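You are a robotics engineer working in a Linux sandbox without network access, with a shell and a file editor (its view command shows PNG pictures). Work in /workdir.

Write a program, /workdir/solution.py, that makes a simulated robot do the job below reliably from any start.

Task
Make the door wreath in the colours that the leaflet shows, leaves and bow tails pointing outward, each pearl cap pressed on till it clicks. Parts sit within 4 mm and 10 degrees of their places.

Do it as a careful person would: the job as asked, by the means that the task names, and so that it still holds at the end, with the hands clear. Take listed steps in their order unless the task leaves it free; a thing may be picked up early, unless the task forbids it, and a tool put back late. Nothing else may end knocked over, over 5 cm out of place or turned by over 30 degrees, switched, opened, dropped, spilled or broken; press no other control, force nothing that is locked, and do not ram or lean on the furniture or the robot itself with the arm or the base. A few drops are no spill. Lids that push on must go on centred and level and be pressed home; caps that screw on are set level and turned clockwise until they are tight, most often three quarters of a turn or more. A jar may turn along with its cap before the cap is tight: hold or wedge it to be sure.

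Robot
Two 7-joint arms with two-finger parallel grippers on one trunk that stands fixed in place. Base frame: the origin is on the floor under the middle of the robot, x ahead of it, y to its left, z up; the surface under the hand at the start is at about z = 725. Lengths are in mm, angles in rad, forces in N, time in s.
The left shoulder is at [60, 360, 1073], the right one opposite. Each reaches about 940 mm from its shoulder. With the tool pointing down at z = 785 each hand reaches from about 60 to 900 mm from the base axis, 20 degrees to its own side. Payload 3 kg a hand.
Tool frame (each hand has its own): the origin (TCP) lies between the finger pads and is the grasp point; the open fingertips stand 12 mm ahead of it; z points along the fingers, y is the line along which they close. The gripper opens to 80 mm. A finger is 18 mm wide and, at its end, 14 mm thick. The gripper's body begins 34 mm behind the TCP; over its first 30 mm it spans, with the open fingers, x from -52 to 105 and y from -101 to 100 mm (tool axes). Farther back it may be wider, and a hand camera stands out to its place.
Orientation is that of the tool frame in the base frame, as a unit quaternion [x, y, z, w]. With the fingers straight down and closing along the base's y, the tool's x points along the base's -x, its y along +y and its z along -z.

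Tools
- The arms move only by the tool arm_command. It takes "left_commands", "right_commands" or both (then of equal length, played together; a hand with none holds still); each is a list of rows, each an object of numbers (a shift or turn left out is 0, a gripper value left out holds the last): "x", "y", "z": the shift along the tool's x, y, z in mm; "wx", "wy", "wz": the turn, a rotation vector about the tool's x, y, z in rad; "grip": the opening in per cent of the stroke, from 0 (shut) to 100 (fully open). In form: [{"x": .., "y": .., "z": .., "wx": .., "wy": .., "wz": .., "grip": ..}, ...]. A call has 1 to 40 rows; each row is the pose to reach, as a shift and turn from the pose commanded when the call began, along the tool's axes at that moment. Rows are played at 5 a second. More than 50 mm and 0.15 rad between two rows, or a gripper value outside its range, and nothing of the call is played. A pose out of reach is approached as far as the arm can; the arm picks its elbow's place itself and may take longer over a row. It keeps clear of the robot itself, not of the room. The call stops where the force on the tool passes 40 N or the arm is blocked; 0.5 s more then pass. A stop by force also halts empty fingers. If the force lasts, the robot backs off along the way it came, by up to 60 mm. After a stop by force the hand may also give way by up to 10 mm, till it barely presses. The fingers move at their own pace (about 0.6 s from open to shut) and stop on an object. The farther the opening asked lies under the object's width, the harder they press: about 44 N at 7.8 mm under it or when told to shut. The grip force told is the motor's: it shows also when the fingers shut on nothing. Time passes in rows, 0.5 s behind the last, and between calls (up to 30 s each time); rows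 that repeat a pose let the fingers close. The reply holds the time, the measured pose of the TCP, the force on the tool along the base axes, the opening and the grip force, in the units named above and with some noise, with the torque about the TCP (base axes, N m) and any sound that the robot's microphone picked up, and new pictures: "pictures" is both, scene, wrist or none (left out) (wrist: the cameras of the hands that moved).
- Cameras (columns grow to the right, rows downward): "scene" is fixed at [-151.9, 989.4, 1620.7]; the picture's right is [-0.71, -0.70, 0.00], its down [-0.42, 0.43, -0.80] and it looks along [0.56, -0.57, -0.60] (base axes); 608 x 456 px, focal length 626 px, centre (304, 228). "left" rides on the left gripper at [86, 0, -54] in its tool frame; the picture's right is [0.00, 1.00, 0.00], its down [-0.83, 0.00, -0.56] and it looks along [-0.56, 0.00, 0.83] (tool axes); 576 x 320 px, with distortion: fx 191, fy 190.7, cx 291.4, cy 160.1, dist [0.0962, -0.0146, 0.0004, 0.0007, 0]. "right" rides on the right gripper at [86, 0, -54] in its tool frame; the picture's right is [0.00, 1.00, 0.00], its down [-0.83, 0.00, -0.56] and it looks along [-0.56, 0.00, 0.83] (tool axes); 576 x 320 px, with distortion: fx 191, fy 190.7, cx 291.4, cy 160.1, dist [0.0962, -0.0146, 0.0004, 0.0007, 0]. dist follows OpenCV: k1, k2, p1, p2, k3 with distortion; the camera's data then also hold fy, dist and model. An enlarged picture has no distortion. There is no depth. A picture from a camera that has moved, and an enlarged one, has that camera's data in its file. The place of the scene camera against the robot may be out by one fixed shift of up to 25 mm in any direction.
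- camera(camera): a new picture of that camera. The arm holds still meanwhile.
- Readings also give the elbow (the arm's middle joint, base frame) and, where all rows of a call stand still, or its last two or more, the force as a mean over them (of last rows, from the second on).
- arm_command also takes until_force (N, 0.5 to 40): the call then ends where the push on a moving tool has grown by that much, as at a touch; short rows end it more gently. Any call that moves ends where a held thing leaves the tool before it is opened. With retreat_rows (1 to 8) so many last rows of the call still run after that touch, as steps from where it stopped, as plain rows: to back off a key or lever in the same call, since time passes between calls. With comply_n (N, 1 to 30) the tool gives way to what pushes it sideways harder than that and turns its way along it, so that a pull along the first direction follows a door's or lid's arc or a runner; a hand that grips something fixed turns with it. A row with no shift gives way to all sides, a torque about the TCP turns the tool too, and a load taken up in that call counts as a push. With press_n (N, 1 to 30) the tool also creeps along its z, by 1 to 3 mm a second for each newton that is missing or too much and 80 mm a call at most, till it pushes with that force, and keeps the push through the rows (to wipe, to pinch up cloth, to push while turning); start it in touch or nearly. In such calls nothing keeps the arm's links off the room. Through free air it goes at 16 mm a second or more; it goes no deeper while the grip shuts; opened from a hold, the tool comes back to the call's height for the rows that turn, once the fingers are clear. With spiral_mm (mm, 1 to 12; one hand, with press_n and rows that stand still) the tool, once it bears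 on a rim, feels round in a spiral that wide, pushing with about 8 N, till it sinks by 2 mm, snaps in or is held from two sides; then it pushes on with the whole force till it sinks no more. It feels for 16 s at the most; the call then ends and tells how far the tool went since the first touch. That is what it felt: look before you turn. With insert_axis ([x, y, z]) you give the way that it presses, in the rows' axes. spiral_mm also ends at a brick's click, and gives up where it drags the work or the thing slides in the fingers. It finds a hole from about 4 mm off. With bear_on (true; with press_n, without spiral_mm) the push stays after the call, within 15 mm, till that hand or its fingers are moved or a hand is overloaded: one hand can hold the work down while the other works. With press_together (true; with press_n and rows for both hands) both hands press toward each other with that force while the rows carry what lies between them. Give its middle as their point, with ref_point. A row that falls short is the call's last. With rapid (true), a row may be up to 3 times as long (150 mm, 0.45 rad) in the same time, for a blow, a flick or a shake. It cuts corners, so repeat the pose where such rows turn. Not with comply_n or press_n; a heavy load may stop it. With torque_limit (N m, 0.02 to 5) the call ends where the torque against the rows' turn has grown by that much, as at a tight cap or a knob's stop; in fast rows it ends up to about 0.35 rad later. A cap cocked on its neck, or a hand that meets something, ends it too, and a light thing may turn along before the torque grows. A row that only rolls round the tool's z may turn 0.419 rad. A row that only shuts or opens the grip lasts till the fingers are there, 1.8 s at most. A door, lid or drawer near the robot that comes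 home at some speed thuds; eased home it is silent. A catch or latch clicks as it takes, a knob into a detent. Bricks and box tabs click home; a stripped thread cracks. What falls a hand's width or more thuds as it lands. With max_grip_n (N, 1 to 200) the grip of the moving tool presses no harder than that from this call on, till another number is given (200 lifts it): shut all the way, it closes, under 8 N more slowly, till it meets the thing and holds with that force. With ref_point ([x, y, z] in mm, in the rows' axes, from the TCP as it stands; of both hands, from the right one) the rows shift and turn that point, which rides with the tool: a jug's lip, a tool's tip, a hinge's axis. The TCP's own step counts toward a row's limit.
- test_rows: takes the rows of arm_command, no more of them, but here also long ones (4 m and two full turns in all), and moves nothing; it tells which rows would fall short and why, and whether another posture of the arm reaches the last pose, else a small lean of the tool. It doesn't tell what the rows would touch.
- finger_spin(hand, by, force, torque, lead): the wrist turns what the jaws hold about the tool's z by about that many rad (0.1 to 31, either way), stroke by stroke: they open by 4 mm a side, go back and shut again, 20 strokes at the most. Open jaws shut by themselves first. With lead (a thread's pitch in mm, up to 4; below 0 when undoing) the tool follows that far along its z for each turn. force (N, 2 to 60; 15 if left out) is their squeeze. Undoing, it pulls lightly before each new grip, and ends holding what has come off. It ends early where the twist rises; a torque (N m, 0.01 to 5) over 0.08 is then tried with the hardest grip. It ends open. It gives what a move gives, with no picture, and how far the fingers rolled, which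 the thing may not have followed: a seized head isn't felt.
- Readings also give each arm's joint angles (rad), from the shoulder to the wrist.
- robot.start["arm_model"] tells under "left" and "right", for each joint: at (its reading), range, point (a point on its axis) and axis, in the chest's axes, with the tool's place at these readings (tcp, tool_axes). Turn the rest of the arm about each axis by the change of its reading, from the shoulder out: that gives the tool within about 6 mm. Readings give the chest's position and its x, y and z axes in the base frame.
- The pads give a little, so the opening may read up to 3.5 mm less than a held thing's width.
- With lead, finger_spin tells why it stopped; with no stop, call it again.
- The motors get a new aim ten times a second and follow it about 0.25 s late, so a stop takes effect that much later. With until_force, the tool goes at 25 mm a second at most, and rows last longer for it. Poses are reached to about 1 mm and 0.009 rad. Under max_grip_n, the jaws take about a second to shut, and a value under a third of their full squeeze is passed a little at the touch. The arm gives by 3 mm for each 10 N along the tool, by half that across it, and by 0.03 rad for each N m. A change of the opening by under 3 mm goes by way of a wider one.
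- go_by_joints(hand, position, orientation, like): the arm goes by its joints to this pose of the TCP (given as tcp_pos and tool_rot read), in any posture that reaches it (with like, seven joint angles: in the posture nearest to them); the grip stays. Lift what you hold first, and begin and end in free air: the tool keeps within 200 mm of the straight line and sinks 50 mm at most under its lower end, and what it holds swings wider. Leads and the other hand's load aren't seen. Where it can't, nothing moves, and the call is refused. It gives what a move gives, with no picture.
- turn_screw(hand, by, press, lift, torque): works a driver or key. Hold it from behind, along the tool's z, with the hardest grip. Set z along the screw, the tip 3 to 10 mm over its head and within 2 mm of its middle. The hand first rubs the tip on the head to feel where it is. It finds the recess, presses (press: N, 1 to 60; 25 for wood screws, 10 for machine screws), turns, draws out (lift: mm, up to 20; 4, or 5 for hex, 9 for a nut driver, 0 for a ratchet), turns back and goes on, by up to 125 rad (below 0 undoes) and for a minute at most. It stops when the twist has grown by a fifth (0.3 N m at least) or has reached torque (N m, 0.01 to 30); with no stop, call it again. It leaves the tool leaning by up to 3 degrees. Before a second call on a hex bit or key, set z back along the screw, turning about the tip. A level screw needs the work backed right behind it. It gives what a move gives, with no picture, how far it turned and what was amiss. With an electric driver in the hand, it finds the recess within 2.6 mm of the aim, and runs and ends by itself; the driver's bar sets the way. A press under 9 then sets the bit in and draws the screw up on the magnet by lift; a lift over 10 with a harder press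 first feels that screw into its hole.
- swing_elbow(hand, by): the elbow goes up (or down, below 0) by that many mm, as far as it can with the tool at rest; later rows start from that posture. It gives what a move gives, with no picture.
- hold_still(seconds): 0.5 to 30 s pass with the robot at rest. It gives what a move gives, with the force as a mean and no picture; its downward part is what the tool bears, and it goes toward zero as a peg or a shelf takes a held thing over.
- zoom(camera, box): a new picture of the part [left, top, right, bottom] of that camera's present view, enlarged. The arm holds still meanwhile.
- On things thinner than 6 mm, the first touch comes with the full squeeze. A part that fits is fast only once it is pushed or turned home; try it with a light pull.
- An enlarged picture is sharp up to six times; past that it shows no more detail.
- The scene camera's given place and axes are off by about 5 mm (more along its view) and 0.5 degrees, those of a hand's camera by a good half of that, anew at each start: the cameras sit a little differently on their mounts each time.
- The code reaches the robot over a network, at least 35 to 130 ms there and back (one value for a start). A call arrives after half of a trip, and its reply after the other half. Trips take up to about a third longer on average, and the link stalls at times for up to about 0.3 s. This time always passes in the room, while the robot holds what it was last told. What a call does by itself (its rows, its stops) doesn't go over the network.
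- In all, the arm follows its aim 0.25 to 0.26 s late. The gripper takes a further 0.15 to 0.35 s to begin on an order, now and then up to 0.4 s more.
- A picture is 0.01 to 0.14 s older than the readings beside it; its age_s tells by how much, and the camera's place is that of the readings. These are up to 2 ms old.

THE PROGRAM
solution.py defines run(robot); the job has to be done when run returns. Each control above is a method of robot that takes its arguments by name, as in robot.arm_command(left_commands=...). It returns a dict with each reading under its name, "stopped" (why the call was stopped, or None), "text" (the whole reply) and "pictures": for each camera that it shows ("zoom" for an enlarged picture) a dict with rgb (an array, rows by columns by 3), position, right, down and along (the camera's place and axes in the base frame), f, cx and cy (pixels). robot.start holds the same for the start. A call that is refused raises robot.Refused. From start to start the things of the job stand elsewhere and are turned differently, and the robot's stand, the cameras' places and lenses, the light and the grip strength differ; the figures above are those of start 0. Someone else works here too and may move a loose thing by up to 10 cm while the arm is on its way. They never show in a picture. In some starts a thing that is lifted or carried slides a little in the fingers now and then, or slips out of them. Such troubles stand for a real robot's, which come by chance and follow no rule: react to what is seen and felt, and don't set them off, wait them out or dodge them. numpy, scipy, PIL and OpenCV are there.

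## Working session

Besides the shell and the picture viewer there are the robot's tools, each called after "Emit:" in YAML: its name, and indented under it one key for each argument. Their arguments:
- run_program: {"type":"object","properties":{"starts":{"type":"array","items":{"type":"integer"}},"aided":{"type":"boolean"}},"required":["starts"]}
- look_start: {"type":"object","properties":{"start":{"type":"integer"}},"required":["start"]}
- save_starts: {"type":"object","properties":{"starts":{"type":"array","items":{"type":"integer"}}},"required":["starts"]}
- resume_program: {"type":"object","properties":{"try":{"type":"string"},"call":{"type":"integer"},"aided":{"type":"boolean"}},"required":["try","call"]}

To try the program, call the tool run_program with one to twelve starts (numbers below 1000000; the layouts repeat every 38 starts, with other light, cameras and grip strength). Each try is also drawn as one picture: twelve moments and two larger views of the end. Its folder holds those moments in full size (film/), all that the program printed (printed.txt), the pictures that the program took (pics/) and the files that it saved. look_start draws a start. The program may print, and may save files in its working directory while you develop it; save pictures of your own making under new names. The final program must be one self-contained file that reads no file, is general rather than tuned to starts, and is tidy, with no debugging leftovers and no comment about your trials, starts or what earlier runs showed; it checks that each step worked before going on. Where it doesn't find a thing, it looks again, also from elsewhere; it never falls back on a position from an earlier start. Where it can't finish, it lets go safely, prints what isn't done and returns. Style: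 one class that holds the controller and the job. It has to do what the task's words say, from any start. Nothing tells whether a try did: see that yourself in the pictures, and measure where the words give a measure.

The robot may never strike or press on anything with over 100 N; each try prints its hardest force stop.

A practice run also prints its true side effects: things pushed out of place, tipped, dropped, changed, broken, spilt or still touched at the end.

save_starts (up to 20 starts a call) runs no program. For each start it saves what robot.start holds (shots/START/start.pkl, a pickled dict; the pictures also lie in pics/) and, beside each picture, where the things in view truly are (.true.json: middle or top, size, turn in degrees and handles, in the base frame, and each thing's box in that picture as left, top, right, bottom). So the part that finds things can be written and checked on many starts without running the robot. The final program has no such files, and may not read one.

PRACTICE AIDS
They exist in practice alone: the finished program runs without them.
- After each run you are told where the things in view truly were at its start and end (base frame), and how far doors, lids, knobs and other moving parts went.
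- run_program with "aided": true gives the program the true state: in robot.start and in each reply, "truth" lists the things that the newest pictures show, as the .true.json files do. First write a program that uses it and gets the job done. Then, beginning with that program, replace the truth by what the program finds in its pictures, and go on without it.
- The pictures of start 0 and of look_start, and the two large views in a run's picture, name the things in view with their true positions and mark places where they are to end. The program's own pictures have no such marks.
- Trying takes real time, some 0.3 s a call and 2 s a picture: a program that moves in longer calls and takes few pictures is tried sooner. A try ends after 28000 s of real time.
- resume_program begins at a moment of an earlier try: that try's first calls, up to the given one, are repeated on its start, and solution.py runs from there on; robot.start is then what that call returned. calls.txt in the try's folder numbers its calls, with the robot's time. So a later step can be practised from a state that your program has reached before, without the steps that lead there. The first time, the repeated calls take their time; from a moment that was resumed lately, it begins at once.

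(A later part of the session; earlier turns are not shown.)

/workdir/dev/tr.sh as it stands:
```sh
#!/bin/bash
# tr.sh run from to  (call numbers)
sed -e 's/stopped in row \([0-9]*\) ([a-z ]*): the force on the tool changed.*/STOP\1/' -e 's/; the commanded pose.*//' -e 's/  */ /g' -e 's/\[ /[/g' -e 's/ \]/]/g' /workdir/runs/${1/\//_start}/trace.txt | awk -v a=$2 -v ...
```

Emit:
run_program:
  starts: [60,63,51,68,61,46,48,52,75,58,44,42]
  aided: true

```text
start 60: the program ran to its end; ended at 2383 s after 1300 calls; force stops 0; side effects: none; picture: runs/014_start60/film.png
truly, at the start (base frame, mm): wreath ring middle [643.0, 66.0, 741.0], turned 89.0 degrees; pink blossom middle [357.0, 341.0, 733.0], turned -165.0 degrees; leaf sprig middle [786.0, -446.0, 733.0], turned -176.0 degrees; yellow blossom middle [636.0, 345.0, 741.0], turned -90.0 degrees; leaf sprig middle [407.0, -214.0, 733.0], turned -30.0 degrees; purple blossom middle [553.0, 241.0, 741.0], turned 28.0 degrees; leaf sprig middle [630.0, -482.0, 733.0], turned 93.0 degrees; purple blossom middle [658.0, 532.0, 733.0], turned 93.0 degrees; leaf sprig middle [633.0, -117.0, 734.0], turned 110.0 degrees; yellow blossom middle [719.0, 285.0, 741.0], turned 94.0 degrees; leaf sprig middle [570.0, -286.0, 746.0], turned 69.0 degrees; pink blossom middle [786.0, 414.0, 738.0], turned -173.0 degrees; leaf sprig middle [563.0, -384.0, 741.0], turned 124.0 degrees; ribbon bow middle [730.0, -268.0, 748.0], turned 167.0 degrees; pearl cap middle [443.0, 275.0, 734.0], turned -13.0 degrees; pearl cap middle [419.0, 184.0, 734.0], turned -155.0 degrees
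truly, at the end (base frame, mm): wreath ring middle [632.0, 64.0, 741.0], turned 89.0 degrees; pink blossom middle [707.0, -16.0, 747.0], turned -172.0 degrees; leaf sprig middle [751.0, 10.0, 752.0], turned -116.0 degrees; yellow blossom middle [622.0, -34.0, 747.0], turned -103.0 degrees; leaf sprig middle [673.0, 178.0, 752.0], turned -14.0 degrees; purple blossom middle [556.0, 108.0, 747.0], turned 33.0 degrees; leaf sprig middle [752.0, 113.0, 752.0], turned -65.0 degrees; purple blossom middle [554.0, 20.0, 747.0], turned 26.0 degrees; leaf sprig middle [570.0, -29.0, 752.0], turned 141.0 degrees; yellow blossom middle [624.0, 161.0, 747.0], turned 102.0 degrees; leaf sprig middle [572.0, 157.0, 752.0], turned 38.0 degrees; pink blossom middle [709.0, 140.0, 747.0], turned 171.0 degrees; leaf sprig middle [670.0, -53.0, 752.0], turned -168.0 degrees; ribbon bow middle [462.0, -21.0, 740.0], turned -180.0 degrees; pearl cap middle [706.0, -16.0, 759.0], turned -70.0 degrees; pearl cap middle [556.0, 108.0, 759.0], turned -146.0 degrees
pink blossom: it slipped in the fingers
pink blossom: it isn't where it was
pink blossom: it isn't where it was
white pearl: it slipped in the fingers
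Not done: green leaf, green leaf, green leaf, white pearl, red bow

start 63: the program ran to its end; ended at 1252 s after 719 calls; force stops 0; side effects: none; picture: runs/014_start63/film.png
truly, at the start (base frame, mm): wreath ring middle [662.0, 48.0, 741.0], turned 98.0 degrees; pink blossom middle [601.0, 552.0, 733.0], turned -29.0 degrees; leaf sprig middle [622.0, -245.0, 741.0], turned 111.0 degrees; yellow blossom middle [456.0, 559.0, 733.0], turned 166.0 degrees; leaf sprig middle [561.0, -138.0, 736.0], turned 38.0 degrees; purple blossom middle [586.0, 305.0, 741.0], turned 136.0 degrees; leaf sprig middle [367.0, -65.0, 733.0], turned 73.0 degrees; purple blossom middle [851.0, 501.0, 733.0], turned -142.0 degrees; leaf sprig middle [474.0, -156.0, 733.0], turned -73.0 degrees; yellow blossom middle [707.0, 390.0, 741.0], turned 48.0 degrees; leaf sprig middle [652.0, -421.0, 738.0], turned 129.0 degrees; pink blossom middle [439.0, 76.0, 733.0], turned 108.0 degrees; leaf sprig middle [795.0, -356.0, 736.0], turned -112.0 degrees; ribbon bow middle [796.0, -252.0, 740.0], turned -72.0 degrees; pearl cap middle [400.0, 189.0, 734.0], turned -101.0 degrees; pearl cap middle [604.0, 457.0, 742.0], turned -60.0 degrees
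truly, at the end (base frame, mm): wreath ring middle [665.0, 47.0, 741.0], turned 99.0 degrees; pink blossom middle [752.0, -19.0, 747.0], turned -103.0 degrees; leaf sprig middle [620.0, -54.0, 752.0], turned 151.0 degrees; yellow blossom middle [640.0, 142.0, 747.0], turned 112.0 degrees; leaf sprig middle [590.0, 128.0, 752.0], turned 48.0 degrees; purple blossom middle [582.0, 77.0, 747.0], turned 104.0 degrees; leaf sprig middle [723.0, -61.0, 752.0], turned -158.0 degrees; purple blossom middle [596.0, -8.0, 747.0], turned 155.0 degrees; leaf sprig middle [775.0, 117.0, 752.0], turned -55.0 degrees; yellow blossom middle [672.0, -51.0, 747.0], turned -34.0 degrees; leaf sprig middle [686.0, 167.0, 752.0], turned -4.0 degrees; pink blossom middle [728.0, 135.0, 747.0], turned 120.0 degrees; leaf sprig middle [792.0, 15.0, 752.0], turned -107.0 degrees; ribbon bow middle [793.0, 67.0, 754.0], turned 99.0 degrees; pearl cap middle [671.0, -51.0, 759.0], turned -126.0 degrees; pearl cap middle [752.0, -19.0, 759.0], turned -56.0 degrees
yellow blossom: the fingers met something on the way in
white pearl: it isn't where it was
white pearl: it isn't where it was
The wreath is done.

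start 51: the program ran to its end; ended at 1688 s after 946 calls; force stops 0; side effects: none; picture: runs/014_start51/film.png
truly, at the start (base frame, mm): wreath ring middle [658.0, 31.0, 741.0], turned -90.0 degrees; pink blossom middle [778.0, 373.0, 741.0], turned -165.0 degrees; leaf sprig middle [444.0, -95.0, 733.0], turned 33.0 degrees; yellow blossom middle [691.0, 351.0, 741.0], turned 7.0 degrees; leaf sprig middle [767.0, -439.0, 740.0], turned 32.0 degrees; purple blossom middle [693.0, 251.0, 741.0], turned -178.0 degrees; leaf sprig middle [632.0, -259.0, 748.0], turned -90.0 degrees; purple blossom middle [368.0, 416.0, 733.0], turned -64.0 degrees; leaf sprig middle [620.0, -132.0, 740.0], turned 150.0 degrees; yellow blossom middle [460.0, 473.0, 733.0], turned -109.0 degrees; leaf sprig middle [647.0, -373.0, 741.0], turned 128.0 degrees; pink blossom middle [395.0, 123.0, 733.0], turned -74.0 degrees; leaf sprig middle [818.0, -291.0, 740.0], turned 84.0 degrees; ribbon bow middle [576.0, -268.0, 748.0], turned -77.0 degrees; pearl cap middle [364.0, 211.0, 734.0], turned 52.0 degrees; pearl cap middle [676.0, 439.0, 742.0], turned 73.0 degrees
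truly, at the end (base frame, mm): wreath ring middle [658.0, 33.0, 741.0], turned -89.0 degrees; pink blossom middle [581.0, 111.0, 747.0], turned -170.0 degrees; leaf sprig middle [537.0, 84.0, 752.0], turned 65.0 degrees; yellow blossom middle [665.0, 131.0, 747.0], turned 18.0 degrees; leaf sprig middle [717.0, 127.0, 752.0], turned -38.0 degrees; purple blossom middle [734.0, 78.0, 747.0], turned 146.0 degrees; leaf sprig middle [616.0, 149.0, 752.0], turned 14.0 degrees; purple blossom middle [735.0, -9.0, 747.0], turned -145.0 degrees; leaf sprig middle [538.0, -19.0, 752.0], turned 116.0 degrees; yellow blossom middle [668.0, -64.0, 747.0], turned 104.0 degrees; leaf sprig middle [719.0, -58.0, 752.0], turned -141.0 degrees; pink blossom middle [583.0, -45.0, 747.0], turned -127.0 degrees; leaf sprig middle [620.0, -82.0, 752.0], turned 168.0 degrees; ribbon bow middle [528.0, 32.0, 754.0], turned -89.0 degrees; pearl cap middle [668.0, -64.0, 759.0], turned 14.0 degrees; pearl cap middle [734.0, 78.0, 759.0], turned 46.0 degrees
green leaf: the grip is 0 mm wide
green leaf: the fingers met something on the way in
The wreath is done.

start 68: the program ran to its end; ended at 1270 s after 753 calls; force stops 2, the hardest at 40 N; side effects: none; picture: runs/014_start68/film.png
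truly, at the start (base frame, mm): wreath ring middle [465.0, 99.0, 741.0], turned -84.0 degrees; pink blossom middle [790.0, 636.0, 733.0], turned 60.0 degrees; leaf sprig middle [890.0, -124.0, 733.0], turned 163.0 degrees; yellow blossom middle [421.0, 365.0, 733.0], turned -19.0 degrees; leaf sprig middle [788.0, -160.0, 736.0], turned 46.0 degrees; purple blossom middle [653.0, 392.0, 741.0], turned -146.0 degrees; leaf sprig middle [642.0, -394.0, 733.0], turned 129.0 degrees; purple blossom middle [691.0, 210.0, 733.0], turned 14.0 degrees; leaf sprig middle [715.0, 45.0, 733.0], turned -67.0 degrees; yellow blossom middle [852.0, 468.0, 733.0], turned 93.0 degrees; leaf sprig middle [549.0, -154.0, 741.0], turned 161.0 degrees; pink blossom middle [453.0, 494.0, 733.0], turned 145.0 degrees; leaf sprig middle [509.0, -256.0, 736.0], turned 37.0 degrees; ribbon bow middle [683.0, -262.0, 748.0], turned -133.0 degrees; pearl cap middle [734.0, 560.0, 742.0], turned -77.0 degrees; pearl cap middle [569.0, 625.0, 734.0], turned -121.0 degrees
truly, at the end (base frame, mm): wreath ring middle [521.0, 100.0, 741.0], turned -84.0 degrees; pink blossom middle [438.0, 170.0, 747.0], turned 76.0 degrees; leaf sprig middle [407.0, 37.0, 752.0], turned 122.0 degrees; yellow blossom middle [520.0, 199.0, 747.0], turned -37.0 degrees; leaf sprig middle [396.0, 139.0, 752.0], turned 70.0 degrees; purple blossom middle [593.0, 151.0, 747.0], turned -149.0 degrees; leaf sprig middle [572.0, 199.0, 752.0], turned -33.0 degrees; purple blossom middle [602.0, 65.0, 747.0], turned -19.0 degrees; leaf sprig middle [591.0, 15.0, 752.0], turned -135.0 degrees; yellow blossom middle [540.0, 5.0, 747.0], turned 109.0 degrees; leaf sprig middle [494.0, -18.0, 752.0], turned 173.0 degrees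; pink blossom middle [454.0, 15.0, 747.0], turned 56.0 degrees; leaf sprig middle [470.0, 211.0, 752.0], turned 19.0 degrees; ribbon bow middle [392.0, 87.0, 754.0], turned -84.0 degrees; pearl cap middle [454.0, 15.0, 759.0], turned -110.0 degrees; pearl cap middle [438.0, 170.0, 759.0], turned -147.0 degrees
getting ready: the ring doesn't look as expected
purple blossom: the fingers met something on the way in
The wreath is done.

start 61: the program ran to its end; ended at 1237 s after 728 calls; force stops 0; side effects: none; picture: runs/014_start61/film.png
truly, at the start (base frame, mm): wreath ring middle [543.0, 34.0, 741.0], turned -77.0 degrees; pink blossom middle [882.0, 297.0, 733.0], turned -133.0 degrees; leaf sprig middle [571.0, -446.0, 733.0], turned 87.0 degrees; yellow blossom middle [818.0, 475.0, 741.0], turned 100.0 degrees; leaf sprig middle [661.0, -343.0, 741.0], turned 135.0 degrees; purple blossom middle [704.0, 280.0, 741.0], turned -8.0 degrees; leaf sprig middle [862.0, -273.0, 737.0], turned 176.0 degrees; purple blossom middle [706.0, 579.0, 733.0], turned -70.0 degrees; leaf sprig middle [584.0, -197.0, 740.0], turned 110.0 degrees; yellow blossom middle [553.0, 358.0, 737.0], turned 50.0 degrees; leaf sprig middle [764.0, 17.0, 733.0], turned 162.0 degrees; pink blossom middle [848.0, 7.0, 733.0], turned -89.0 degrees; leaf sprig middle [727.0, -521.0, 733.0], turned 117.0 degrees; ribbon bow middle [542.0, -282.0, 735.0], turned -104.0 degrees; pearl cap middle [536.0, 530.0, 734.0], turned -20.0 degrees; pearl cap middle [707.0, 422.0, 742.0], turned 55.0 degrees
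truly, at the end (base frame, mm): wreath ring middle [540.0, 37.0, 741.0], turned -77.0 degrees; pink blossom middle [483.0, -55.0, 747.0], turned -176.0 degrees; leaf sprig middle [411.0, 60.0, 752.0], turned 77.0 degrees; yellow blossom middle [570.0, -55.0, 747.0], turned 53.0 degrees; leaf sprig middle [434.0, -39.0, 752.0], turned 129.0 degrees; purple blossom middle [605.0, 97.0, 747.0], turned -21.0 degrees; leaf sprig middle [578.0, 142.0, 752.0], turned -25.0 degrees; purple blossom middle [624.0, 12.0, 747.0], turned -135.0 degrees; leaf sprig middle [527.0, -84.0, 752.0], turned -180.0 degrees; yellow blossom middle [526.0, 134.0, 747.0], turned 31.0 degrees; leaf sprig middle [620.0, -38.0, 752.0], turned -128.0 degrees; pink blossom middle [448.0, 96.0, 747.0], turned -39.0 degrees; leaf sprig middle [475.0, 141.0, 752.0], turned 26.0 degrees; ribbon bow middle [414.0, 9.0, 754.0], turned -77.0 degrees; pearl cap middle [624.0, 13.0, 759.0], turned -63.0 degrees; pearl cap middle [484.0, -55.0, 759.0], turned 13.0 degrees
white pearl: it isn't where it was
white pearl: it doesn't seem to be home
white pearl: it isn't where it was
The wreath is done.

start 46: the program ran to its end; ended at 1357 s after 802 calls; force stops 0; side effects: none; picture: runs/014_start46/film.png
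truly, at the start (base frame, mm): wreath ring middle [642.0, 96.0, 741.0], turned -88.0 degrees; pink blossom middle [760.0, 598.0, 733.0], turned -132.0 degrees; leaf sprig middle [875.0, -309.0, 733.0], turned -138.0 degrees; yellow blossom middle [574.0, 615.0, 733.0], turned -153.0 degrees; leaf sprig middle [854.0, -400.0, 733.0], turned 113.0 degrees; purple blossom middle [806.0, 402.0, 741.0], turned 156.0 degrees; leaf sprig middle [857.0, -23.0, 733.0], turned -159.0 degrees; purple blossom middle [667.0, 431.0, 741.0], turned -112.0 degrees; leaf sprig middle [784.0, -408.0, 733.0], turned 14.0 degrees; yellow blossom middle [854.0, 321.0, 733.0], turned 1.0 degrees; leaf sprig middle [718.0, -112.0, 741.0], turned 97.0 degrees; pink blossom middle [445.0, 313.0, 733.0], turned -138.0 degrees; leaf sprig middle [623.0, -66.0, 733.0], turned -2.0 degrees; ribbon bow middle [559.0, -278.0, 748.0], turned -109.0 degrees; pearl cap middle [653.0, 332.0, 742.0], turned 155.0 degrees; pearl cap middle [843.0, 498.0, 734.0], turned 85.0 degrees
truly, at the end (base frame, mm): wreath ring middle [634.0, 98.0, 741.0], turned -87.0 degrees; pink blossom middle [561.0, 17.0, 747.0], turned 174.0 degrees; leaf sprig middle [690.0, 194.0, 752.0], turned -36.0 degrees; yellow blossom middle [647.0, 2.0, 747.0], turned 106.0 degrees; leaf sprig middle [599.0, -18.0, 752.0], turned 170.0 degrees; purple blossom middle [711.0, 59.0, 747.0], turned 157.0 degrees; leaf sprig middle [698.0, 9.0, 752.0], turned -139.0 degrees; purple blossom middle [708.0, 146.0, 747.0], turned -152.0 degrees; leaf sprig middle [511.0, 145.0, 752.0], turned 67.0 degrees; yellow blossom middle [638.0, 196.0, 747.0], turned 19.0 degrees; leaf sprig middle [516.0, 42.0, 752.0], turned 118.0 degrees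; pink blossom middle [554.0, 174.0, 747.0], turned -110.0 degrees; leaf sprig middle [588.0, 212.0, 752.0], turned 15.0 degrees; ribbon bow middle [503.0, 93.0, 754.0], turned -87.0 degrees; pearl cap middle [561.0, 17.0, 759.0], turned 98.0 degrees; pearl cap middle [554.0, 174.0, 759.0], turned 178.0 degrees
yellow blossom: the grip is 0 mm wide
yellow blossom: it isn't where it was
yellow blossom: the grip is 1 mm wide
yellow blossom: the grip is 0 mm wide
yellow blossom: it isn't where it was
The wreath is done.

start 48: the program ran to its end; ended at 1390 s after 869 calls; force stops 1, the hardest at 40 N; side effects: none; picture: runs/014_start48/film.png
truly, at the start (base frame, mm): wreath ring middle [493.0, 138.0, 741.0], turned 103.0 degrees; pink blossom middle [619.0, 671.0, 733.0], turned -57.0 degrees; leaf sprig middle [768.0, -73.0, 739.0], turned -99.0 degrees; yellow blossom middle [512.0, 651.0, 733.0], turned 27.0 degrees; leaf sprig middle [819.0, -144.0, 733.0], turned 131.0 degrees; purple blossom middle [765.0, 408.0, 741.0], turned 101.0 degrees; leaf sprig middle [434.0, -78.0, 733.0], turned -177.0 degrees; purple blossom middle [642.0, 415.0, 741.0], turned 117.0 degrees; leaf sprig middle [574.0, -90.0, 741.0], turned 57.0 degrees; yellow blossom middle [797.0, 208.0, 733.0], turned 89.0 degrees; leaf sprig middle [338.0, -90.0, 733.0], turned 49.0 degrees; pink blossom middle [409.0, 477.0, 733.0], turned -134.0 degrees; leaf sprig middle [761.0, 64.0, 733.0], turned 2.0 degrees; ribbon bow middle [909.0, -194.0, 740.0], turned 163.0 degrees; pearl cap middle [400.0, 410.0, 734.0], turned 162.0 degrees; pearl cap middle [615.0, 328.0, 742.0], turned 138.0 degrees
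truly, at the end (base frame, mm): wreath ring middle [493.0, 139.0, 741.0], turned 102.0 degrees; pink blossom middle [584.0, 77.0, 747.0], turned -159.0 degrees; leaf sprig middle [621.0, 112.0, 752.0], turned -104.0 degrees; yellow blossom middle [465.0, 232.0, 747.0], turned -65.0 degrees; leaf sprig middle [509.0, 259.0, 752.0], turned -1.0 degrees; purple blossom middle [409.0, 165.0, 747.0], turned 46.0 degrees; leaf sprig middle [556.0, 33.0, 752.0], turned -155.0 degrees; purple blossom middle [427.0, 80.0, 747.0], turned 98.0 degrees; leaf sprig middle [415.0, 216.0, 752.0], turned 50.0 degrees; yellow blossom middle [504.0, 41.0, 747.0], turned 29.0 degrees; leaf sprig middle [453.0, 35.0, 752.0], turned 153.0 degrees; pink blossom middle [551.0, 230.0, 747.0], turned -117.0 degrees; leaf sprig middle [600.0, 213.0, 752.0], turned -53.0 degrees; ribbon bow middle [620.0, 165.0, 754.0], turned 102.0 degrees; pearl cap middle [583.0, 77.0, 759.0], turned 79.0 degrees; pearl cap middle [504.0, 41.0, 759.0], turned 90.0 degrees
white pearl: it isn't where it was
white pearl: no clear way for the left arm
white pearl: it slipped in the fingers
Not done: green leaf, white pearl, red bow

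start 52: the program ran to its end; ended at 1121 s after 691 calls; force stops 0; side effects: none; picture: runs/014_start52/film.png
truly, at the start (base frame, mm): wreath ring middle [537.0, 133.0, 741.0], turned 92.0 degrees; pink blossom middle [837.0, 412.0, 733.0], turned -132.0 degrees; leaf sprig middle [739.0, 99.0, 733.0], turned 178.0 degrees; yellow blossom middle [623.0, 658.0, 733.0], turned -11.0 degrees; leaf sprig middle [686.0, -176.0, 748.0], turned -143.0 degrees; purple blossom middle [747.0, 326.0, 741.0], turned 88.0 degrees; leaf sprig middle [706.0, -392.0, 733.0], turned -166.0 degrees; purple blossom middle [771.0, 589.0, 738.0], turned -13.0 degrees; leaf sprig middle [821.0, -250.0, 733.0], turned -9.0 degrees; yellow blossom middle [650.0, 493.0, 741.0], turned -146.0 degrees; leaf sprig middle [851.0, -169.0, 733.0], turned -141.0 degrees; pink blossom middle [803.0, 250.0, 733.0], turned -2.0 degrees; leaf sprig middle [727.0, -55.0, 739.0], turned -37.0 degrees; ribbon bow middle [568.0, -234.0, 748.0], turned 29.0 degrees; pearl cap middle [469.0, 288.0, 734.0], turned 76.0 degrees; pearl cap middle [400.0, 534.0, 734.0], turned -86.0 degrees
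truly, at the end (base frame, mm): wreath ring middle [536.0, 131.0, 741.0], turned 91.0 degrees; pink blossom middle [609.0, 211.0, 747.0], turned -126.0 degrees; leaf sprig middle [578.0, 16.0, 752.0], turned -166.0 degrees; yellow blossom middle [529.0, 33.0, 747.0], turned -102.0 degrees; leaf sprig middle [473.0, 222.0, 752.0], turned 40.0 degrees; purple blossom middle [460.0, 85.0, 747.0], turned 87.0 degrees; leaf sprig middle [478.0, 36.0, 752.0], turned 143.0 degrees; purple blossom middle [458.0, 172.0, 747.0], turned -24.0 degrees; leaf sprig middle [573.0, 247.0, 752.0], turned -11.0 degrees; yellow blossom middle [525.0, 228.0, 747.0], turned 165.0 degrees; leaf sprig middle [657.0, 82.0, 752.0], turned -114.0 degrees; pink blossom middle [613.0, 54.0, 747.0], turned 9.0 degrees; leaf sprig middle [654.0, 185.0, 752.0], turned -63.0 degrees; ribbon bow middle [666.0, 134.0, 754.0], turned 91.0 degrees; pearl cap middle [524.0, 228.0, 759.0], turned 72.0 degrees; pearl cap middle [460.0, 85.0, 759.0], turned 155.0 degrees
red bow: no clear way for the left arm
Not done: white pearl

start 75: the program ran to its end; ended at 1338 s after 803 calls; force stops 0; side effects: none; picture: runs/014_start75/film.png
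truly, at the start (base frame, mm): wreath ring middle [467.0, 139.0, 741.0], turned 90.0 degrees; pink blossom middle [455.0, 595.0, 733.0], turned 119.0 degrees; leaf sprig middle [519.0, -275.0, 735.0], turned -20.0 degrees; yellow blossom middle [570.0, 457.0, 741.0], turned -2.0 degrees; leaf sprig middle [538.0, -224.0, 741.0], turned -114.0 degrees; purple blossom middle [642.0, 562.0, 741.0], turned 68.0 degrees; leaf sprig middle [596.0, -304.0, 741.0], turned -158.0 degrees; purple blossom middle [660.0, 461.0, 741.0], turned 48.0 degrees; leaf sprig middle [835.0, -161.0, 733.0], turned 47.0 degrees; yellow blossom middle [854.0, 440.0, 733.0], turned -27.0 degrees; leaf sprig middle [594.0, -45.0, 737.0], turned -169.0 degrees; pink blossom middle [595.0, 316.0, 741.0], turned -34.0 degrees; leaf sprig middle [725.0, -363.0, 733.0], turned -69.0 degrees; ribbon bow middle [771.0, -15.0, 740.0], turned 131.0 degrees; pearl cap middle [392.0, 386.0, 734.0], turned -140.0 degrees; pearl cap middle [421.0, 443.0, 734.0], turned 28.0 degrees
truly, at the end (base frame, mm): wreath ring middle [411.0, 182.0, 741.0], turned 90.0 degrees; pink blossom middle [486.0, 260.0, 747.0], turned 110.0 degrees; leaf sprig middle [450.0, 297.0, 752.0], turned -13.0 degrees; yellow blossom middle [403.0, 84.0, 747.0], turned -103.0 degrees; leaf sprig middle [531.0, 234.0, 752.0], turned -64.0 degrees; purple blossom middle [335.0, 138.0, 747.0], turned 87.0 degrees; leaf sprig middle [451.0, 66.0, 752.0], turned -167.0 degrees; purple blossom middle [333.0, 225.0, 747.0], turned 34.0 degrees; leaf sprig middle [350.0, 274.0, 752.0], turned 39.0 degrees; yellow blossom middle [401.0, 278.0, 747.0], turned -137.0 degrees; leaf sprig middle [531.0, 131.0, 752.0], turned -115.0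 degrees; pink blossom middle [487.0, 104.0, 747.0], turned -52.0 degrees; leaf sprig middle [351.0, 88.0, 752.0], turned 142.0 degrees; ribbon bow middle [540.0, 182.0, 754.0], turned 90.0 degrees; pearl cap middle [402.0, 84.0, 759.0], turned -98.0 degrees; pearl cap middle [486.0, 260.0, 759.0], turned -20.0 degrees
getting ready: the ring doesn't look as expected
purple blossom: no clear way for the left arm
Not done: green leaf, white pearl, white pearl

start 58: the program ran to its end; ended at 1935 s after 1060 calls; force stops 1, the hardest at 40 N; side effects: none; picture: runs/014_start58/film.png
truly, at the start (base frame, mm): wreath ring middle [658.0, 31.0, 741.0], turned -90.0 degrees; pink blossom middle [373.0, 254.0, 733.0], turned -135.0 degrees; leaf sprig middle [602.0, -489.0, 733.0], turned -168.0 degrees; yellow blossom middle [664.0, 490.0, 738.0], turned 108.0 degrees; leaf sprig middle [599.0, -280.0, 747.0], turned -50.0 degrees; purple blossom middle [889.0, 260.0, 733.0], turned 9.0 degrees; leaf sprig middle [767.0, -466.0, 733.0], turned -138.0 degrees; purple blossom middle [519.0, 287.0, 741.0], turned -4.0 degrees; leaf sprig middle [881.0, -300.0, 733.0], turned 1.0 degrees; yellow blossom middle [695.0, 304.0, 741.0], turned -104.0 degrees; leaf sprig middle [786.0, -158.0, 740.0], turned 105.0 degrees; pink blossom middle [696.0, 214.0, 741.0], turned 60.0 degrees; leaf sprig middle [515.0, -275.0, 737.0], turned -17.0 degrees; ribbon bow middle [579.0, -371.0, 748.0], turned 61.0 degrees; pearl cap middle [762.0, 291.0, 742.0], turned 32.0 degrees; pearl cap middle [849.0, 517.0, 734.0], turned 103.0 degrees
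truly, at the end (base frame, mm): wreath ring middle [659.0, 30.0, 741.0], turned -90.0 degrees; pink blossom middle [583.0, -47.0, 747.0], turned -129.0 degrees; leaf sprig middle [539.0, 83.0, 752.0], turned 64.0 degrees; yellow blossom middle [668.0, -67.0, 747.0], turned -18.0 degrees; leaf sprig middle [619.0, -85.0, 752.0], turned 167.0 degrees; purple blossom middle [735.0, -13.0, 747.0], turned -26.0 degrees; leaf sprig middle [719.0, -62.0, 752.0], turned -142.0 degrees; purple blossom middle [736.0, 74.0, 747.0], turned 25.0 degrees; leaf sprig middle [620.0, 146.0, 752.0], turned 13.0 degrees; yellow blossom middle [668.0, 129.0, 747.0], turned -103.0 degrees; leaf sprig middle [720.0, 123.0, 752.0], turned -39.0 degrees; pink blossom middle [584.0, 109.0, 747.0], turned 69.0 degrees; leaf sprig middle [538.0, -20.0, 752.0], turned 115.0 degrees; ribbon bow middle [529.0, 31.0, 754.0], turned -91.0 degrees; pearl cap middle [667.0, -67.0, 759.0], turned -12.0 degrees; pearl cap middle [735.0, -13.0, 759.0], turned 110.0 degrees
green leaf: it slipped in the fingers
green leaf: no clear way for the left arm
green leaf: it slipped in the fingers
green leaf: the fingers met something on the way in
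green leaf: the fingers met something on the way in
green leaf: the fingers met something on the way in
green leaf: the grip is 6 mm wide
green leaf: the fingers met something on the way in
The wreath is done.

start 44: the program ran to its end; ended at 1422 s after 849 calls; force stops 0; side effects: none; picture: runs/014_start44/film.png
truly, at the start (base frame, mm): wreath ring middle [489.0, 89.0, 741.0], turned 73.0 degrees; pink blossom middle [835.0, 534.0, 738.0], turned -172.0 degrees; leaf sprig middle [839.0, -283.0, 735.0], turned 5.0 degrees; yellow blossom middle [495.0, 415.0, 733.0], turned 21.0 degrees; leaf sprig middle [539.0, -151.0, 733.0], turned 83.0 degrees; purple blossom middle [700.0, 90.0, 733.0], turned 92.0 degrees; leaf sprig middle [702.0, -381.0, 735.0], turned -74.0 degrees; purple blossom middle [799.0, 614.0, 733.0], turned -77.0 degrees; leaf sprig middle [829.0, -130.0, 739.0], turned -28.0 degrees; yellow blossom middle [759.0, 358.0, 741.0], turned -105.0 degrees; leaf sprig middle [721.0, -231.0, 741.0], turned 70.0 degrees; pink blossom middle [500.0, 505.0, 733.0], turned -107.0 degrees; leaf sprig middle [590.0, -164.0, 741.0], turned -83.0 degrees; ribbon bow middle [771.0, -36.0, 740.0], turned 11.0 degrees; pearl cap middle [803.0, 460.0, 742.0], turned 27.0 degrees; pearl cap middle [688.0, 592.0, 734.0], turned -66.0 degrees
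truly, at the end (base frame, mm): wreath ring middle [489.0, 86.0, 741.0], turned 71.0 degrees; pink blossom middle [536.0, -13.0, 747.0], turned -10.0 degrees; leaf sprig middle [619.0, 95.0, 752.0], turned -83.0 degrees; yellow blossom middle [511.0, 180.0, 747.0], turned -36.0 degrees; leaf sprig middle [402.0, 16.0, 752.0], turned 123.0 degrees; purple blossom middle [403.0, 68.0, 747.0], turned 67.0 degrees; leaf sprig middle [587.0, -2.0, 752.0], turned -134.0 degrees; purple blossom middle [431.0, 151.0, 747.0], turned -44.0 degrees; leaf sprig middle [564.0, 182.0, 752.0], turned -31.0 degrees; yellow blossom middle [449.0, -4.0, 747.0], turned -121.0 degrees; leaf sprig middle [461.0, 192.0, 752.0], turned 20.0 degrees; pink blossom middle [585.0, 134.0, 747.0], turned -147.0 degrees; leaf sprig middle [490.0, -37.0, 752.0], turned 174.0 degrees; ribbon bow middle [612.0, 44.0, 754.0], turned 72.0 degrees; pearl cap middle [402.0, 68.0, 759.0], turned -47.0 degrees; pearl cap middle [430.0, 151.0, 759.0], turned -159.0 degrees
green leaf: none is in sight
green leaf: it slipped in the fingers
pink blossom: the grip is 40 mm wide
white pearl: it slipped in the fingers
The wreath is done.

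start 42: the program did not end by itself; ended at 249 s after 163 calls; force stops 1, the hardest at 40 N; side effects: none; picture: runs/014_start42/film.png
truly, at the start (base frame, mm): wreath ring middle [664.0, 24.0, 741.0], turned -94.0 degrees; pink blossom middle [658.0, 448.0, 741.0], turned -130.0 degrees; leaf sprig middle [652.0, -343.0, 748.0], turned -165.0 degrees; yellow blossom middle [639.0, 290.0, 741.0], turned -42.0 degrees; leaf sprig middle [782.0, -276.0, 736.0], turned 29.0 degrees; purple blossom middle [378.0, 250.0, 733.0], turned 172.0 degrees; leaf sprig middle [554.0, -332.0, 741.0], turned 148.0 degrees; purple blossom middle [746.0, 234.0, 741.0], turned 26.0 degrees; leaf sprig middle [505.0, -198.0, 736.0], turned 130.0 degrees; yellow blossom middle [749.0, 438.0, 741.0], turned -21.0 degrees; leaf sprig middle [832.0, -386.0, 733.0], turned 148.0 degrees; pink blossom middle [414.0, 391.0, 733.0], turned 56.0 degrees; leaf sprig middle [802.0, -170.0, 734.0], turned 19.0 degrees; ribbon bow middle [393.0, 40.0, 740.0], turned -105.0 degrees; pearl cap middle [665.0, 216.0, 742.0], turned -47.0 degrees; pearl cap middle [529.0, 187.0, 734.0], turned 158.0 degrees
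truly, at the end (base frame, mm): wreath ring middle [664.0, 24.0, 741.0], turned -94.0 degrees; pink blossom middle [658.0, 448.0, 741.0], turned -130.0 degrees; leaf sprig middle [652.0, -343.0, 748.0], turned -165.0 degrees; yellow blossom middle [639.0, 290.0, 741.0], turned -42.0 degrees; leaf sprig middle [547.0, 84.0, 752.0], turned 60.0 degrees; purple blossom middle [378.0, 250.0, 733.0], turned 172.0 degrees; leaf sprig middle [554.0, -332.0, 741.0], turned 148.0 degrees; purple blossom middle [746.0, 234.0, 741.0], turned 26.0 degrees; leaf sprig middle [505.0, -198.0, 736.0], turned 130.0 degrees; yellow blossom middle [749.0, 438.0, 741.0], turned -21.0 degrees; leaf sprig middle [832.0, -386.0, 733.0], turned 148.0 degrees; pink blossom middle [414.0, 391.0, 733.0], turned 56.0 degrees; leaf sprig middle [631.0, 142.0, 752.0], turned 9.0 degrees; ribbon bow middle [393.0, 40.0, 740.0], turned -105.0 degrees; pearl cap middle [665.0, 216.0, 742.0], turned -47.0 degrees; pearl cap middle [529.0, 187.0, 734.0], turned 158.0 degrees
green leaf: no clear way for the left arm
```

```bash
cd /workdir && python dev/sm.py 014 | cut -c1-1500; tail -12 runs/014_start42/printed.txt
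```

```text
014_start42 1 plain; #157 green leaf True clock 240 cpu 21
get fit_leaflet1:.27 SURVEY fit_leaflet3:.23 SURVEY | gre #101 r-3 c3.3 t20/10 i | gre #126 l5 !#131 no clear way for the left arm
014_start44 17 plain; #849 clearing the hands True clock 1422 cpu 115
get fit_leaflet1:.24 SURVEY fit_leaflet3:.35 SURVEY | gre #154 rRELAY c4.1 t25/27 | gre #199 r1 c4.3 t16/20 i | gre !#243 none is in sight | gre SURVEY #296 l-3 !#309 it slipped in the fingers | gre SURVEY #361 l-3 i | pin #413 l-2 !#421 the grip is 40 mm wide | pin #427 l-2 c6.0 t3/25 ip | whi #582 l4 !#593 it slipped in the fingers | whi SURVEY #646 lRELAY c8.4 t42/30 | red #808 r0 i INJp
014_start46 15 plain; #802 clearing the hands True clock 1357 cpu 98
get fit_leaflet1:.12 SURVEY fit_leaflet3:.24 SURVEY | gre #150 r5 c6.3 t37/30 i | gre #175 r-5 c3.0 t8/30 ip | gre #227 r3 ip | pin #255 r-2 ipp R52:.16/3.4 R53:.70/6.7 | yel #314 l4 !#322 the grip is 0 mm wide | yel L72:.00 L73:.00 L74:.19 !#357 it isn't where it was | yel SURVEY #410 l-4 c2.5 t5/5 !#418 the grip is 1 mm wide | yel #425 l-4 c3.4 t11/10 !#434 the grip is 0 mm wide | yel L82:.00 L83:.00 L84:.00 !#445 it isn't where it was | yel SURVEY #498 l-4 c4.5 t10/10 i | whi #574 lRELAY c12.0 t14/40 | whi #625 l-4 i INJp*
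014_start48 15 plain; #869 clearing the hands True clock 1390 cpu 134
get fit_leaflet1:.20 SURVEY fit_leaflet3:.42 SURVEY | gre #128 r5 ip | gre #205 r-1 i INJp | pin #260 l2 ip | whi #441 lRELAY c14.0 t49/30 | whi #461 rRELAY c14.4 t30/50 | whi L102:.11 L103:.11 L104:.11 !#487 it isn't where it was | whi SURVEY #540 lRELAY c14.0 t49/30 | whi #644 l-6 i INJp* | whi !#668 no clear way for the left arm | whi #674 lRELAY c15.9 t17/50 !#686 it slipped in the fingers | whi SURVEY #738 lRELAY c5.4 t34/45 | red #789 r0 c3.7 t20/20 i | che C164:.56 C174:.32 | whi | che C193:.32 | whi | che C199:.59 C212:.32
014_start51 17 plain; #946 clearing the hands True clock 1688 cpu 157
get fit_leaflet1:.17 SURVEY fit_leaflet3:.19 SURVEY | gre #102 lRELAY c13.1 t22/56 | gre #123 lRELAY c10.7 t30/58 | gre #142 lRELAY c14.3 t22/47 | gre #162 lRELAY c13.6 t10/58 | gre #181 lRELAY c15.1 t10/49 | gre #201 lRELAY c14.1 t22/56 !#209 the grip is 0 mm wide | gre #242 rRELAY c23.9 t10/40 !#249 the fingers met something on the way in | gre #304 rRELAY c19.5 t10/50 | gre #325 lRELAY c18.8 t10/49 | gre #345 lRELAY c11.7 t45/34 | gre #390 lRELAY c16.8 t22/62 | gre #436 rRELAY c24.8 t10/10 | gre #456 lRELAY c13.4 t10/58 | gre #476 rRELAY c18.7 t10/49 | gre #496 rRELAY c17.7 t30/50 | pin #541 r2 i INJpp | pin #573 l-2 i H104:.59 H105:.62/4.6 H108:.34pp H111:.69/2.8 H113:.74/4.4 H114:.75/4.0 H115:.73/2.9pp C119:.90/3.1 | whi #745 r-2 i H159:.73/3.2 H161:.45 H162:.73/4.3p* | red #885 r0 ip | che C208:.48 | whi
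014_start52 12 plain; #691 clearing the hands True clock 1121 cpu 100
get fit_leaflet1:.12 SURVEY fit_leaflet3:.22 SURVEY | gre #151 lRELAY c15.2 t45/35 | gre #198 r-1 c4.7 t29/20 i | gre #247 r-5 i INJp | pin #301 l2 ipp | yel #332 l4 ip | pur #385 l-6 ip | whi #438 r4 i H96:.69/3.4 H98:.46 H99:.68/4.2p* | whi #495 l6 i H113:.57 H114:.48 H115:.54 H116:.47/2.8 H117:.55/3.4p* | red #607 l0 !#613 no clear way for the left arm | red #613 l0 c3.8 t15/15 i R146:.51 | che C155:.12 C165:.56 | whi | che C171:.58 C174:.48 | whi | che C190:.58 C193:.48 C203:.56
014_start58 17 plain; #1060 clearing the hands True clock 1935 cpu 179
get fit_leaflet1:.21 SURVEY fit_leaflet3:.26 SURVEY | gre #102 rRELAY c21.4 t10/30 | gre #122 lRELAY c15.2 t10/57 | gre #141 lRELAY c14.8 t10/50 | gre #160 lRELAY c13.9 t10/59 | gre #179 rRELAY c18.7 t10/49 | gre #200 rRELAY c13.3 t22/55 | gre #220 lRELAY c10.6 t30/58 | gre #240 rRELAY c14.0 t22/48 | gre #261 r-5 ip | gre #289 rRELAY c15.2 t22/28 !#299 it slipped in the fingers | gre SURVEY #356 l-3 !#362 no clear way for the left arm | gre #369 rRELAY c6.0 t22/21 | gre #460 rRELAY c14.6 t45/28 !#470 it slipped in the fingers | gre SURVEY #528 l1 c3.5 t19/10 i | gre #555 lRELAY c16.8 t30/48 !#563 the fingers met something on the way in | gre #571 lRELAY c20.7 t30/48 !#579 the fingers met something on the way in | gre #587 lRELAY c22.7 t10/49 !#595 the fingers met something on the way in | gre #603 lRELAY c23.4 t45/25 !#613 the grip is 6 mm wide | gre #621 r3 c11.5 t37/20 !#628 the fingers met something on the way in | gre #634 rRELAY c12.8 t9/45 | yel #731 l-4 i INJp | whi #918 lRELAY c10.6 t13/50 | che C202:.52
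014_start60 15 plain; #1300 clearing the hands True clock 2383 cpu 371
get fit_leaflet1:.27 SURVEY fit_leaflet3:.27 SURVEY | gre #102 l-5 ip | pin #260 l2 !#273 it slipped in the fingers | pin SURVEY #327 l2 i | pin #353 r-2 P59:.30 P60:.00 !#359 it isn't where it was | pin L61:.39 L62:.59 #369 r-2 P63:.48 P64:.35 !#373 it isn't where it was | whi #505 r-4 i INJp* | whi #594 l4 !#604 it slipped in the fingers | whi SURVEY #657 l4 c3.7 t30/30 ip* | whi #685 l2 i INJpp* | red PULL R146:.82/2.7 #756 rRELAY c4.3 t2/0 | red #774 lRELAY c4.3 t1/0 | red #793 lRELAY c4.3 t1/0 | red #811 lRELAY c4.3 t1/0 | red #829 lRELAY c4.4 t16/0 | red #847 lRELAY c4.3 t1/0 | red #865 lRELAY c4.3 t1/0 | red #883 lRELAY c4.3 t1/0 | red #901 lRELAY c4.3 t1/0 | red #934 lRELAY c4.3 t1/0 | red #952 lRELAY c4.3 t1/0 | red #970 lRELAY c4.3 t1/0 | red #988 lRELAY c4.3 t1/0 | red #1006 lRELAY c4.3 t1/0 | red #1024 rRELAY c4.4 t16/0 | red #1043 lRELAY c4.3 t1/0 | red #1062 lRELAY c4.3 t1/0 | red #1080 lRELAY c4.3 t1/0 | che C223:.00 C229:.00 | gre | whi | red #1125 lRELAY c4.3 t1/0 | red #1143 rRELAY c4.4 t16/0 | red #1162 lRELAY c4.3 t1/0 | red #1181 lRELAY c4.3 t1/0 | red #1199 lRELAY c4.3 t1/0 | red #1217 lRELAY c4.3 t1/0 | red #1235 lRELAY c4.3 t1/0 | red #1253 lRELAY c4.3 t1/0 | red #1271 lRELAY c4.3 t1/0 | che C269:.00 C275:.00
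014_start61 15 plain; #728 clearing the hands True clock 1236 cpu 107
get fit_leaflet1:.14 SURVEY fit_leaflet3:.33 SURVEY | gre #126 l3 ip | gre #156 r1 ipp | gre #186 rRELAY c21.6 t15/67 | gre #257 r-3 c5.2 t33/25 ip | pin #285 l-2 c3.2 t24/25 i INJ | whi #436 l-4 P93:.33 P94:.00 !#440 it isn't where it was | whi #528 l-6 ipp R121:.76/3.2 !#552 it doesn't seem to be home | whi* CLICK | whi | whi L132:.00 L133:.00 L134:.00 !#609 it isn't where it was | whi SURVEY #662 l-2 ip*
014_start63 17 plain; #719 clearing the hands True clock 1252 cpu 107
get fit_leaflet1:.24 SURVEY fit_leaflet3:.28 SURVEY | gre #181 l-3 ip | yel #312 l4 !#318 the fingers met something on the way in | pur #400 l-6 ip | whi #539 l2 P121:.33 P122:.00 !#543 it isn't where it was | whi L130:.42 L131:.14 L132:.15 !#579 it isn't where it was | whi SURVEY #632 l-2 ip* | red #662 rRELAY c4.3 t0/0 | red #681 l0 i H147:.92/6.4
014_start68 13 plain; #753 clearing the hands True clock 1270 cpu 97
get fit_leaflet1:.19 SURVEY !#90 the ring doesn't look as expected | get SURVEY fit_leaflet4:.23 SURVEY | gre #269 r-1 c3.4 t19/10 ip | gre #297 rRELAY c7.0 t30/30 | gre #345 r-5 ip | pin #374 l2 ip | pin #403 l-2 ipp | pur #508 l-6 !#514 the fingers met something on the way in | whi #574 l4 i INJpp* | whi #604 l6 i INJp* | whi #658 l2 i H128:.75/2.6 H129:.75/3.3 H130:.76/4.2 H131:.75/3.6p* | red #713 r0 i H145:.99/3.1p
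014_start75 14 plain; #803 clearing the hands True clock 1338 cpu 112
get fit_leaflet1:.20 SURVEY !#92 the ring doesn't look as expected | get SURVEY fit_leaflet4:.45 SURVEY | gre #218 r1 ip | gre #245 r3 ip | gre #296 r5 c3.5 t24/10 i | pin #347 l-2 ip | pur #451 l-6 !#463 no clear way for the left arm | pur #501 l6 i H89:.49/3.3 H90:.28 H91:.49 H92:.29 H93:.54 H94:.13 H95:.31pp R97:.79/3.4 | whi #532 l-4 i INJpp* | che C154:.00 C164:.32 | gre | whi | whi | che C175:.00 C185:.36 | whi | whi | che C195:.00 C205:.36
green leaf: no clear way for the left arm
```

```bash
cd /workdir && dev/tr.sh 014/42 120 170 220; ls runs/014_start42; tail -8 runs/014_start42/calls.txt | cut -c1-400
```

```text
-- #120 green leaf True clock 175 cpu 16
 fit 12 locate green [505.5 -200.2 737.] q0.98 [517.7 -187.6 744.2] y131 t34 low 725.2 truth-fit [-0.8 -0.2 -1.3] y130.0 t35
PLAN #126 green left to 5 cost 0.7 w 14 tilt 29/5 grasp [-0. -0.8 18.1] y-90 t175 target [707.2 -57.1 750.4] y-145 t0
 #127 pick/set_opening l [400.1 489.2 1019.9] F [0.1 0.3 -0.6] w 26.5 
 #129 go_by_joints REFUSED it found no way there; nothing moved
 #131 go_by_joints REFUSED it found no way there; nothing moved
TROUBLE #131 green leaf: no clear way for the left arm ['move_a_part', 'carry', 'pick', 'travel']
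-- #131 green leaf False clock 195 cpu 18
 fit 13 locate green [785.3 -276.1 737.] q0.96 [790.4 -291.9 737.3] y29 t18 low 724.7 truth-fit [0. 1.1 -0.2] y29.0 t18
PLAN #138 green right to -1 cost 0.4 w 14 tilt 15/5 grasp [-0. -0.8 18.1] y90 t175 target [563.2 74.4 750.4] y60 t0
 #139 pick/set_opening r [801.9 -273.9 805.7] F [-1. -0.3 0.7] w 26.3 
 fit 14 pick q0.96 [-0.1 -0. 0.1 -0.1 -0.3 -0.1] truth-fit [0.1 1.1 -0.4] y29.0 t18
 fit 15 pick q1.00 [-0.1 0.1 0.4 -0. -0.2 0.] truth-fit [0.2 0.9 -0.7] y29.0 t18
 #143 pick/slide r [790.8 -287.3 754.7] F [0.3 -0.7 -0.5] w 26.3 
 #144 <genexpr>/set_opening r [791.3 -286.9 756.7] F [0.3 0.8 2.] w 13.1 stopped in row 1 (right hand): the force on the tool passed its limit at 40 N (the readings are from after the stop)
 #145 <genexpr>/set_opening r [791.4 -287. 756.7] F [0.4 0.3 2.] w 13.1 
 #146 pick/slide r [790.9 -287. 801.2] F [-1. 0.4 0.3] w 13.1 
 #147 travel/swing r [565. 72.7 803.4] F [-0.1 0.7 0.2] w 13.5 
 fit 16 measure_held q1.00 [-0.6 -0. 2.4 0.1 1.5 -0.1] truth-fit [-0.8 0.6 0.2] y61.0 t1
 fit 17 follow_ring q0.84 [-0.1 -0.2 -0. 0. -0. -0.1] 
 #152 insert/slide r [563.7 74.5 786.1] F [-0.2 0. 0.6] w 13.5 
 #153 insert/slide r [563.7 74. 771.] F [0.9 -0.3 0.] w 13.5 STOP16
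 #154 let_go/set_opening r [563.7 74.1 771.] F [-0.3 0.7 0.5] w 23.0 
 #155 withdraw/slide r [566.8 72.2 816.1] F [-0.2 -0.4 -0.1] w 23.0 
 fit 18 follow_ring q0.85 [0.1 0. 0. 0. -0. 0.1] 
 fit 19 check_place q1.00 [-0.1 1. 1.6 0.4 -0.1 -0.2] truth-fit [-0.2 0.6 -1.] y60.0 t7
-- #157 green leaf True clock 240 cpu 21
 fit 20 locate green [660. -341.2 737.] q0.94 [668.4 -341.8 742.4] y-168 t89 low 733.5 truth-fit [-0.2 -0.3 0.2] y-165.0 t90
calls.txt
film
film.png
fits
pics
printed.txt
solution.py
trace.txt
154 239.8 s hold_still
155 239.8 s zoom
156 242.4 s go_by_joints
157 243.5 s hold_still
158 243.5 s zoom
159 247.9 s go_by_joints
160 249.0 s hold_still
161 249.0 s zoom
```

```bash
cd /workdir && grep -h -B4 "no clear way" runs/014_start{48,52,58,75}/trace.txt | cut -c1-230; echo; grep -c REFUSED runs/014_*/trace.txt; grep -h REFUSED runs/01[234]_*/trace.txt | sed 's/#[0-9]*//' | sort | uniq -c
```

```text
  fit 136 check_place q1.00 [ 0.3 -0.8  0.8 -0.  -0.  -0. ] 
-- #665 white pearl True clock 1088 cpu 98
  #666 go_by_joints REFUSED it found no way there; nothing moved
  #668 go_by_joints REFUSED it found no way there; nothing moved
TROUBLE #668 white pearl: no clear way for the left arm ['move_a_part', 'locate', 'look', 'travel']
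--
PLAN #607 red left to 0 cost 0.1 w 16 tilt 0/0 grasp [-0.   0.  16.8] y180 t180 target [649.1 133.  750.8] y-88 t0
  #608 pick/set_opening l [ 399.8  490.  1020.4] F [ 0.2 -0.1 -0.1] w 27.5 
  #611 go_by_joints REFUSED it found no way there; nothing moved
  #613 go_by_joints REFUSED it found no way there; nothing moved
TROUBLE #613 red bow: no clear way for the left arm ['move_a_part', 'carry', 'pick', 'travel']
--
PLAN #356 green left to -3 cost 0.5 w 14 tilt 22/5 grasp [-0.  -0.8 18.1] y90 t175 target [622.4 129.9 750.4] y13 t0
  #357 pick/set_opening l [ 399.3  490.  1019.8] F [-0.2  0.7  0.4] w 26.1 
  #360 go_by_joints REFUSED it found no way there; nothing moved
  #362 go_by_joints REFUSED it found no way there; nothing moved
TROUBLE #362 green leaf: no clear way for the left arm ['move_a_part', 'carry', 'pick', 'travel']
--
  #460 go_by_joints REFUSED it found no way there; nothing moved
  #461 travel/swing l [416.7  -4.7 986.5] F [0.9 0.4 0.4] w 51.4 
  #462 travel/swing l [344.4 154.2 860.4] F [-0.8  0.8  0.8] w 51.4 
  #463 go_by_joints REFUSED it found no way there; nothing moved
TROUBLE #463 purple blossom: no clear way for the left arm ['move_a_part', 'carry', 'insert', 'travel']

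runs/014_start42/trace.txt:2
runs/014_start44/trace.txt:0
runs/014_start46/trace.txt:0
runs/014_start48/trace.txt:3
runs/014_start51/trace.txt:2
runs/014_start52/trace.txt:2
runs/014_start58/trace.txt:2
runs/014_start60/trace.txt:0
runs/014_start61/trace.txt:1
runs/014_start63/trace.txt:0
runs/014_start68/trace.txt:0
runs/014_start75/trace.txt:3
     17    go_by_joints REFUSED it found no way there; nothing moved
      1   1067 go_by_joints REFUSED it found no way there; nothing moved
      1   880 go_by_joints REFUSED it found no way there; nothing moved
```

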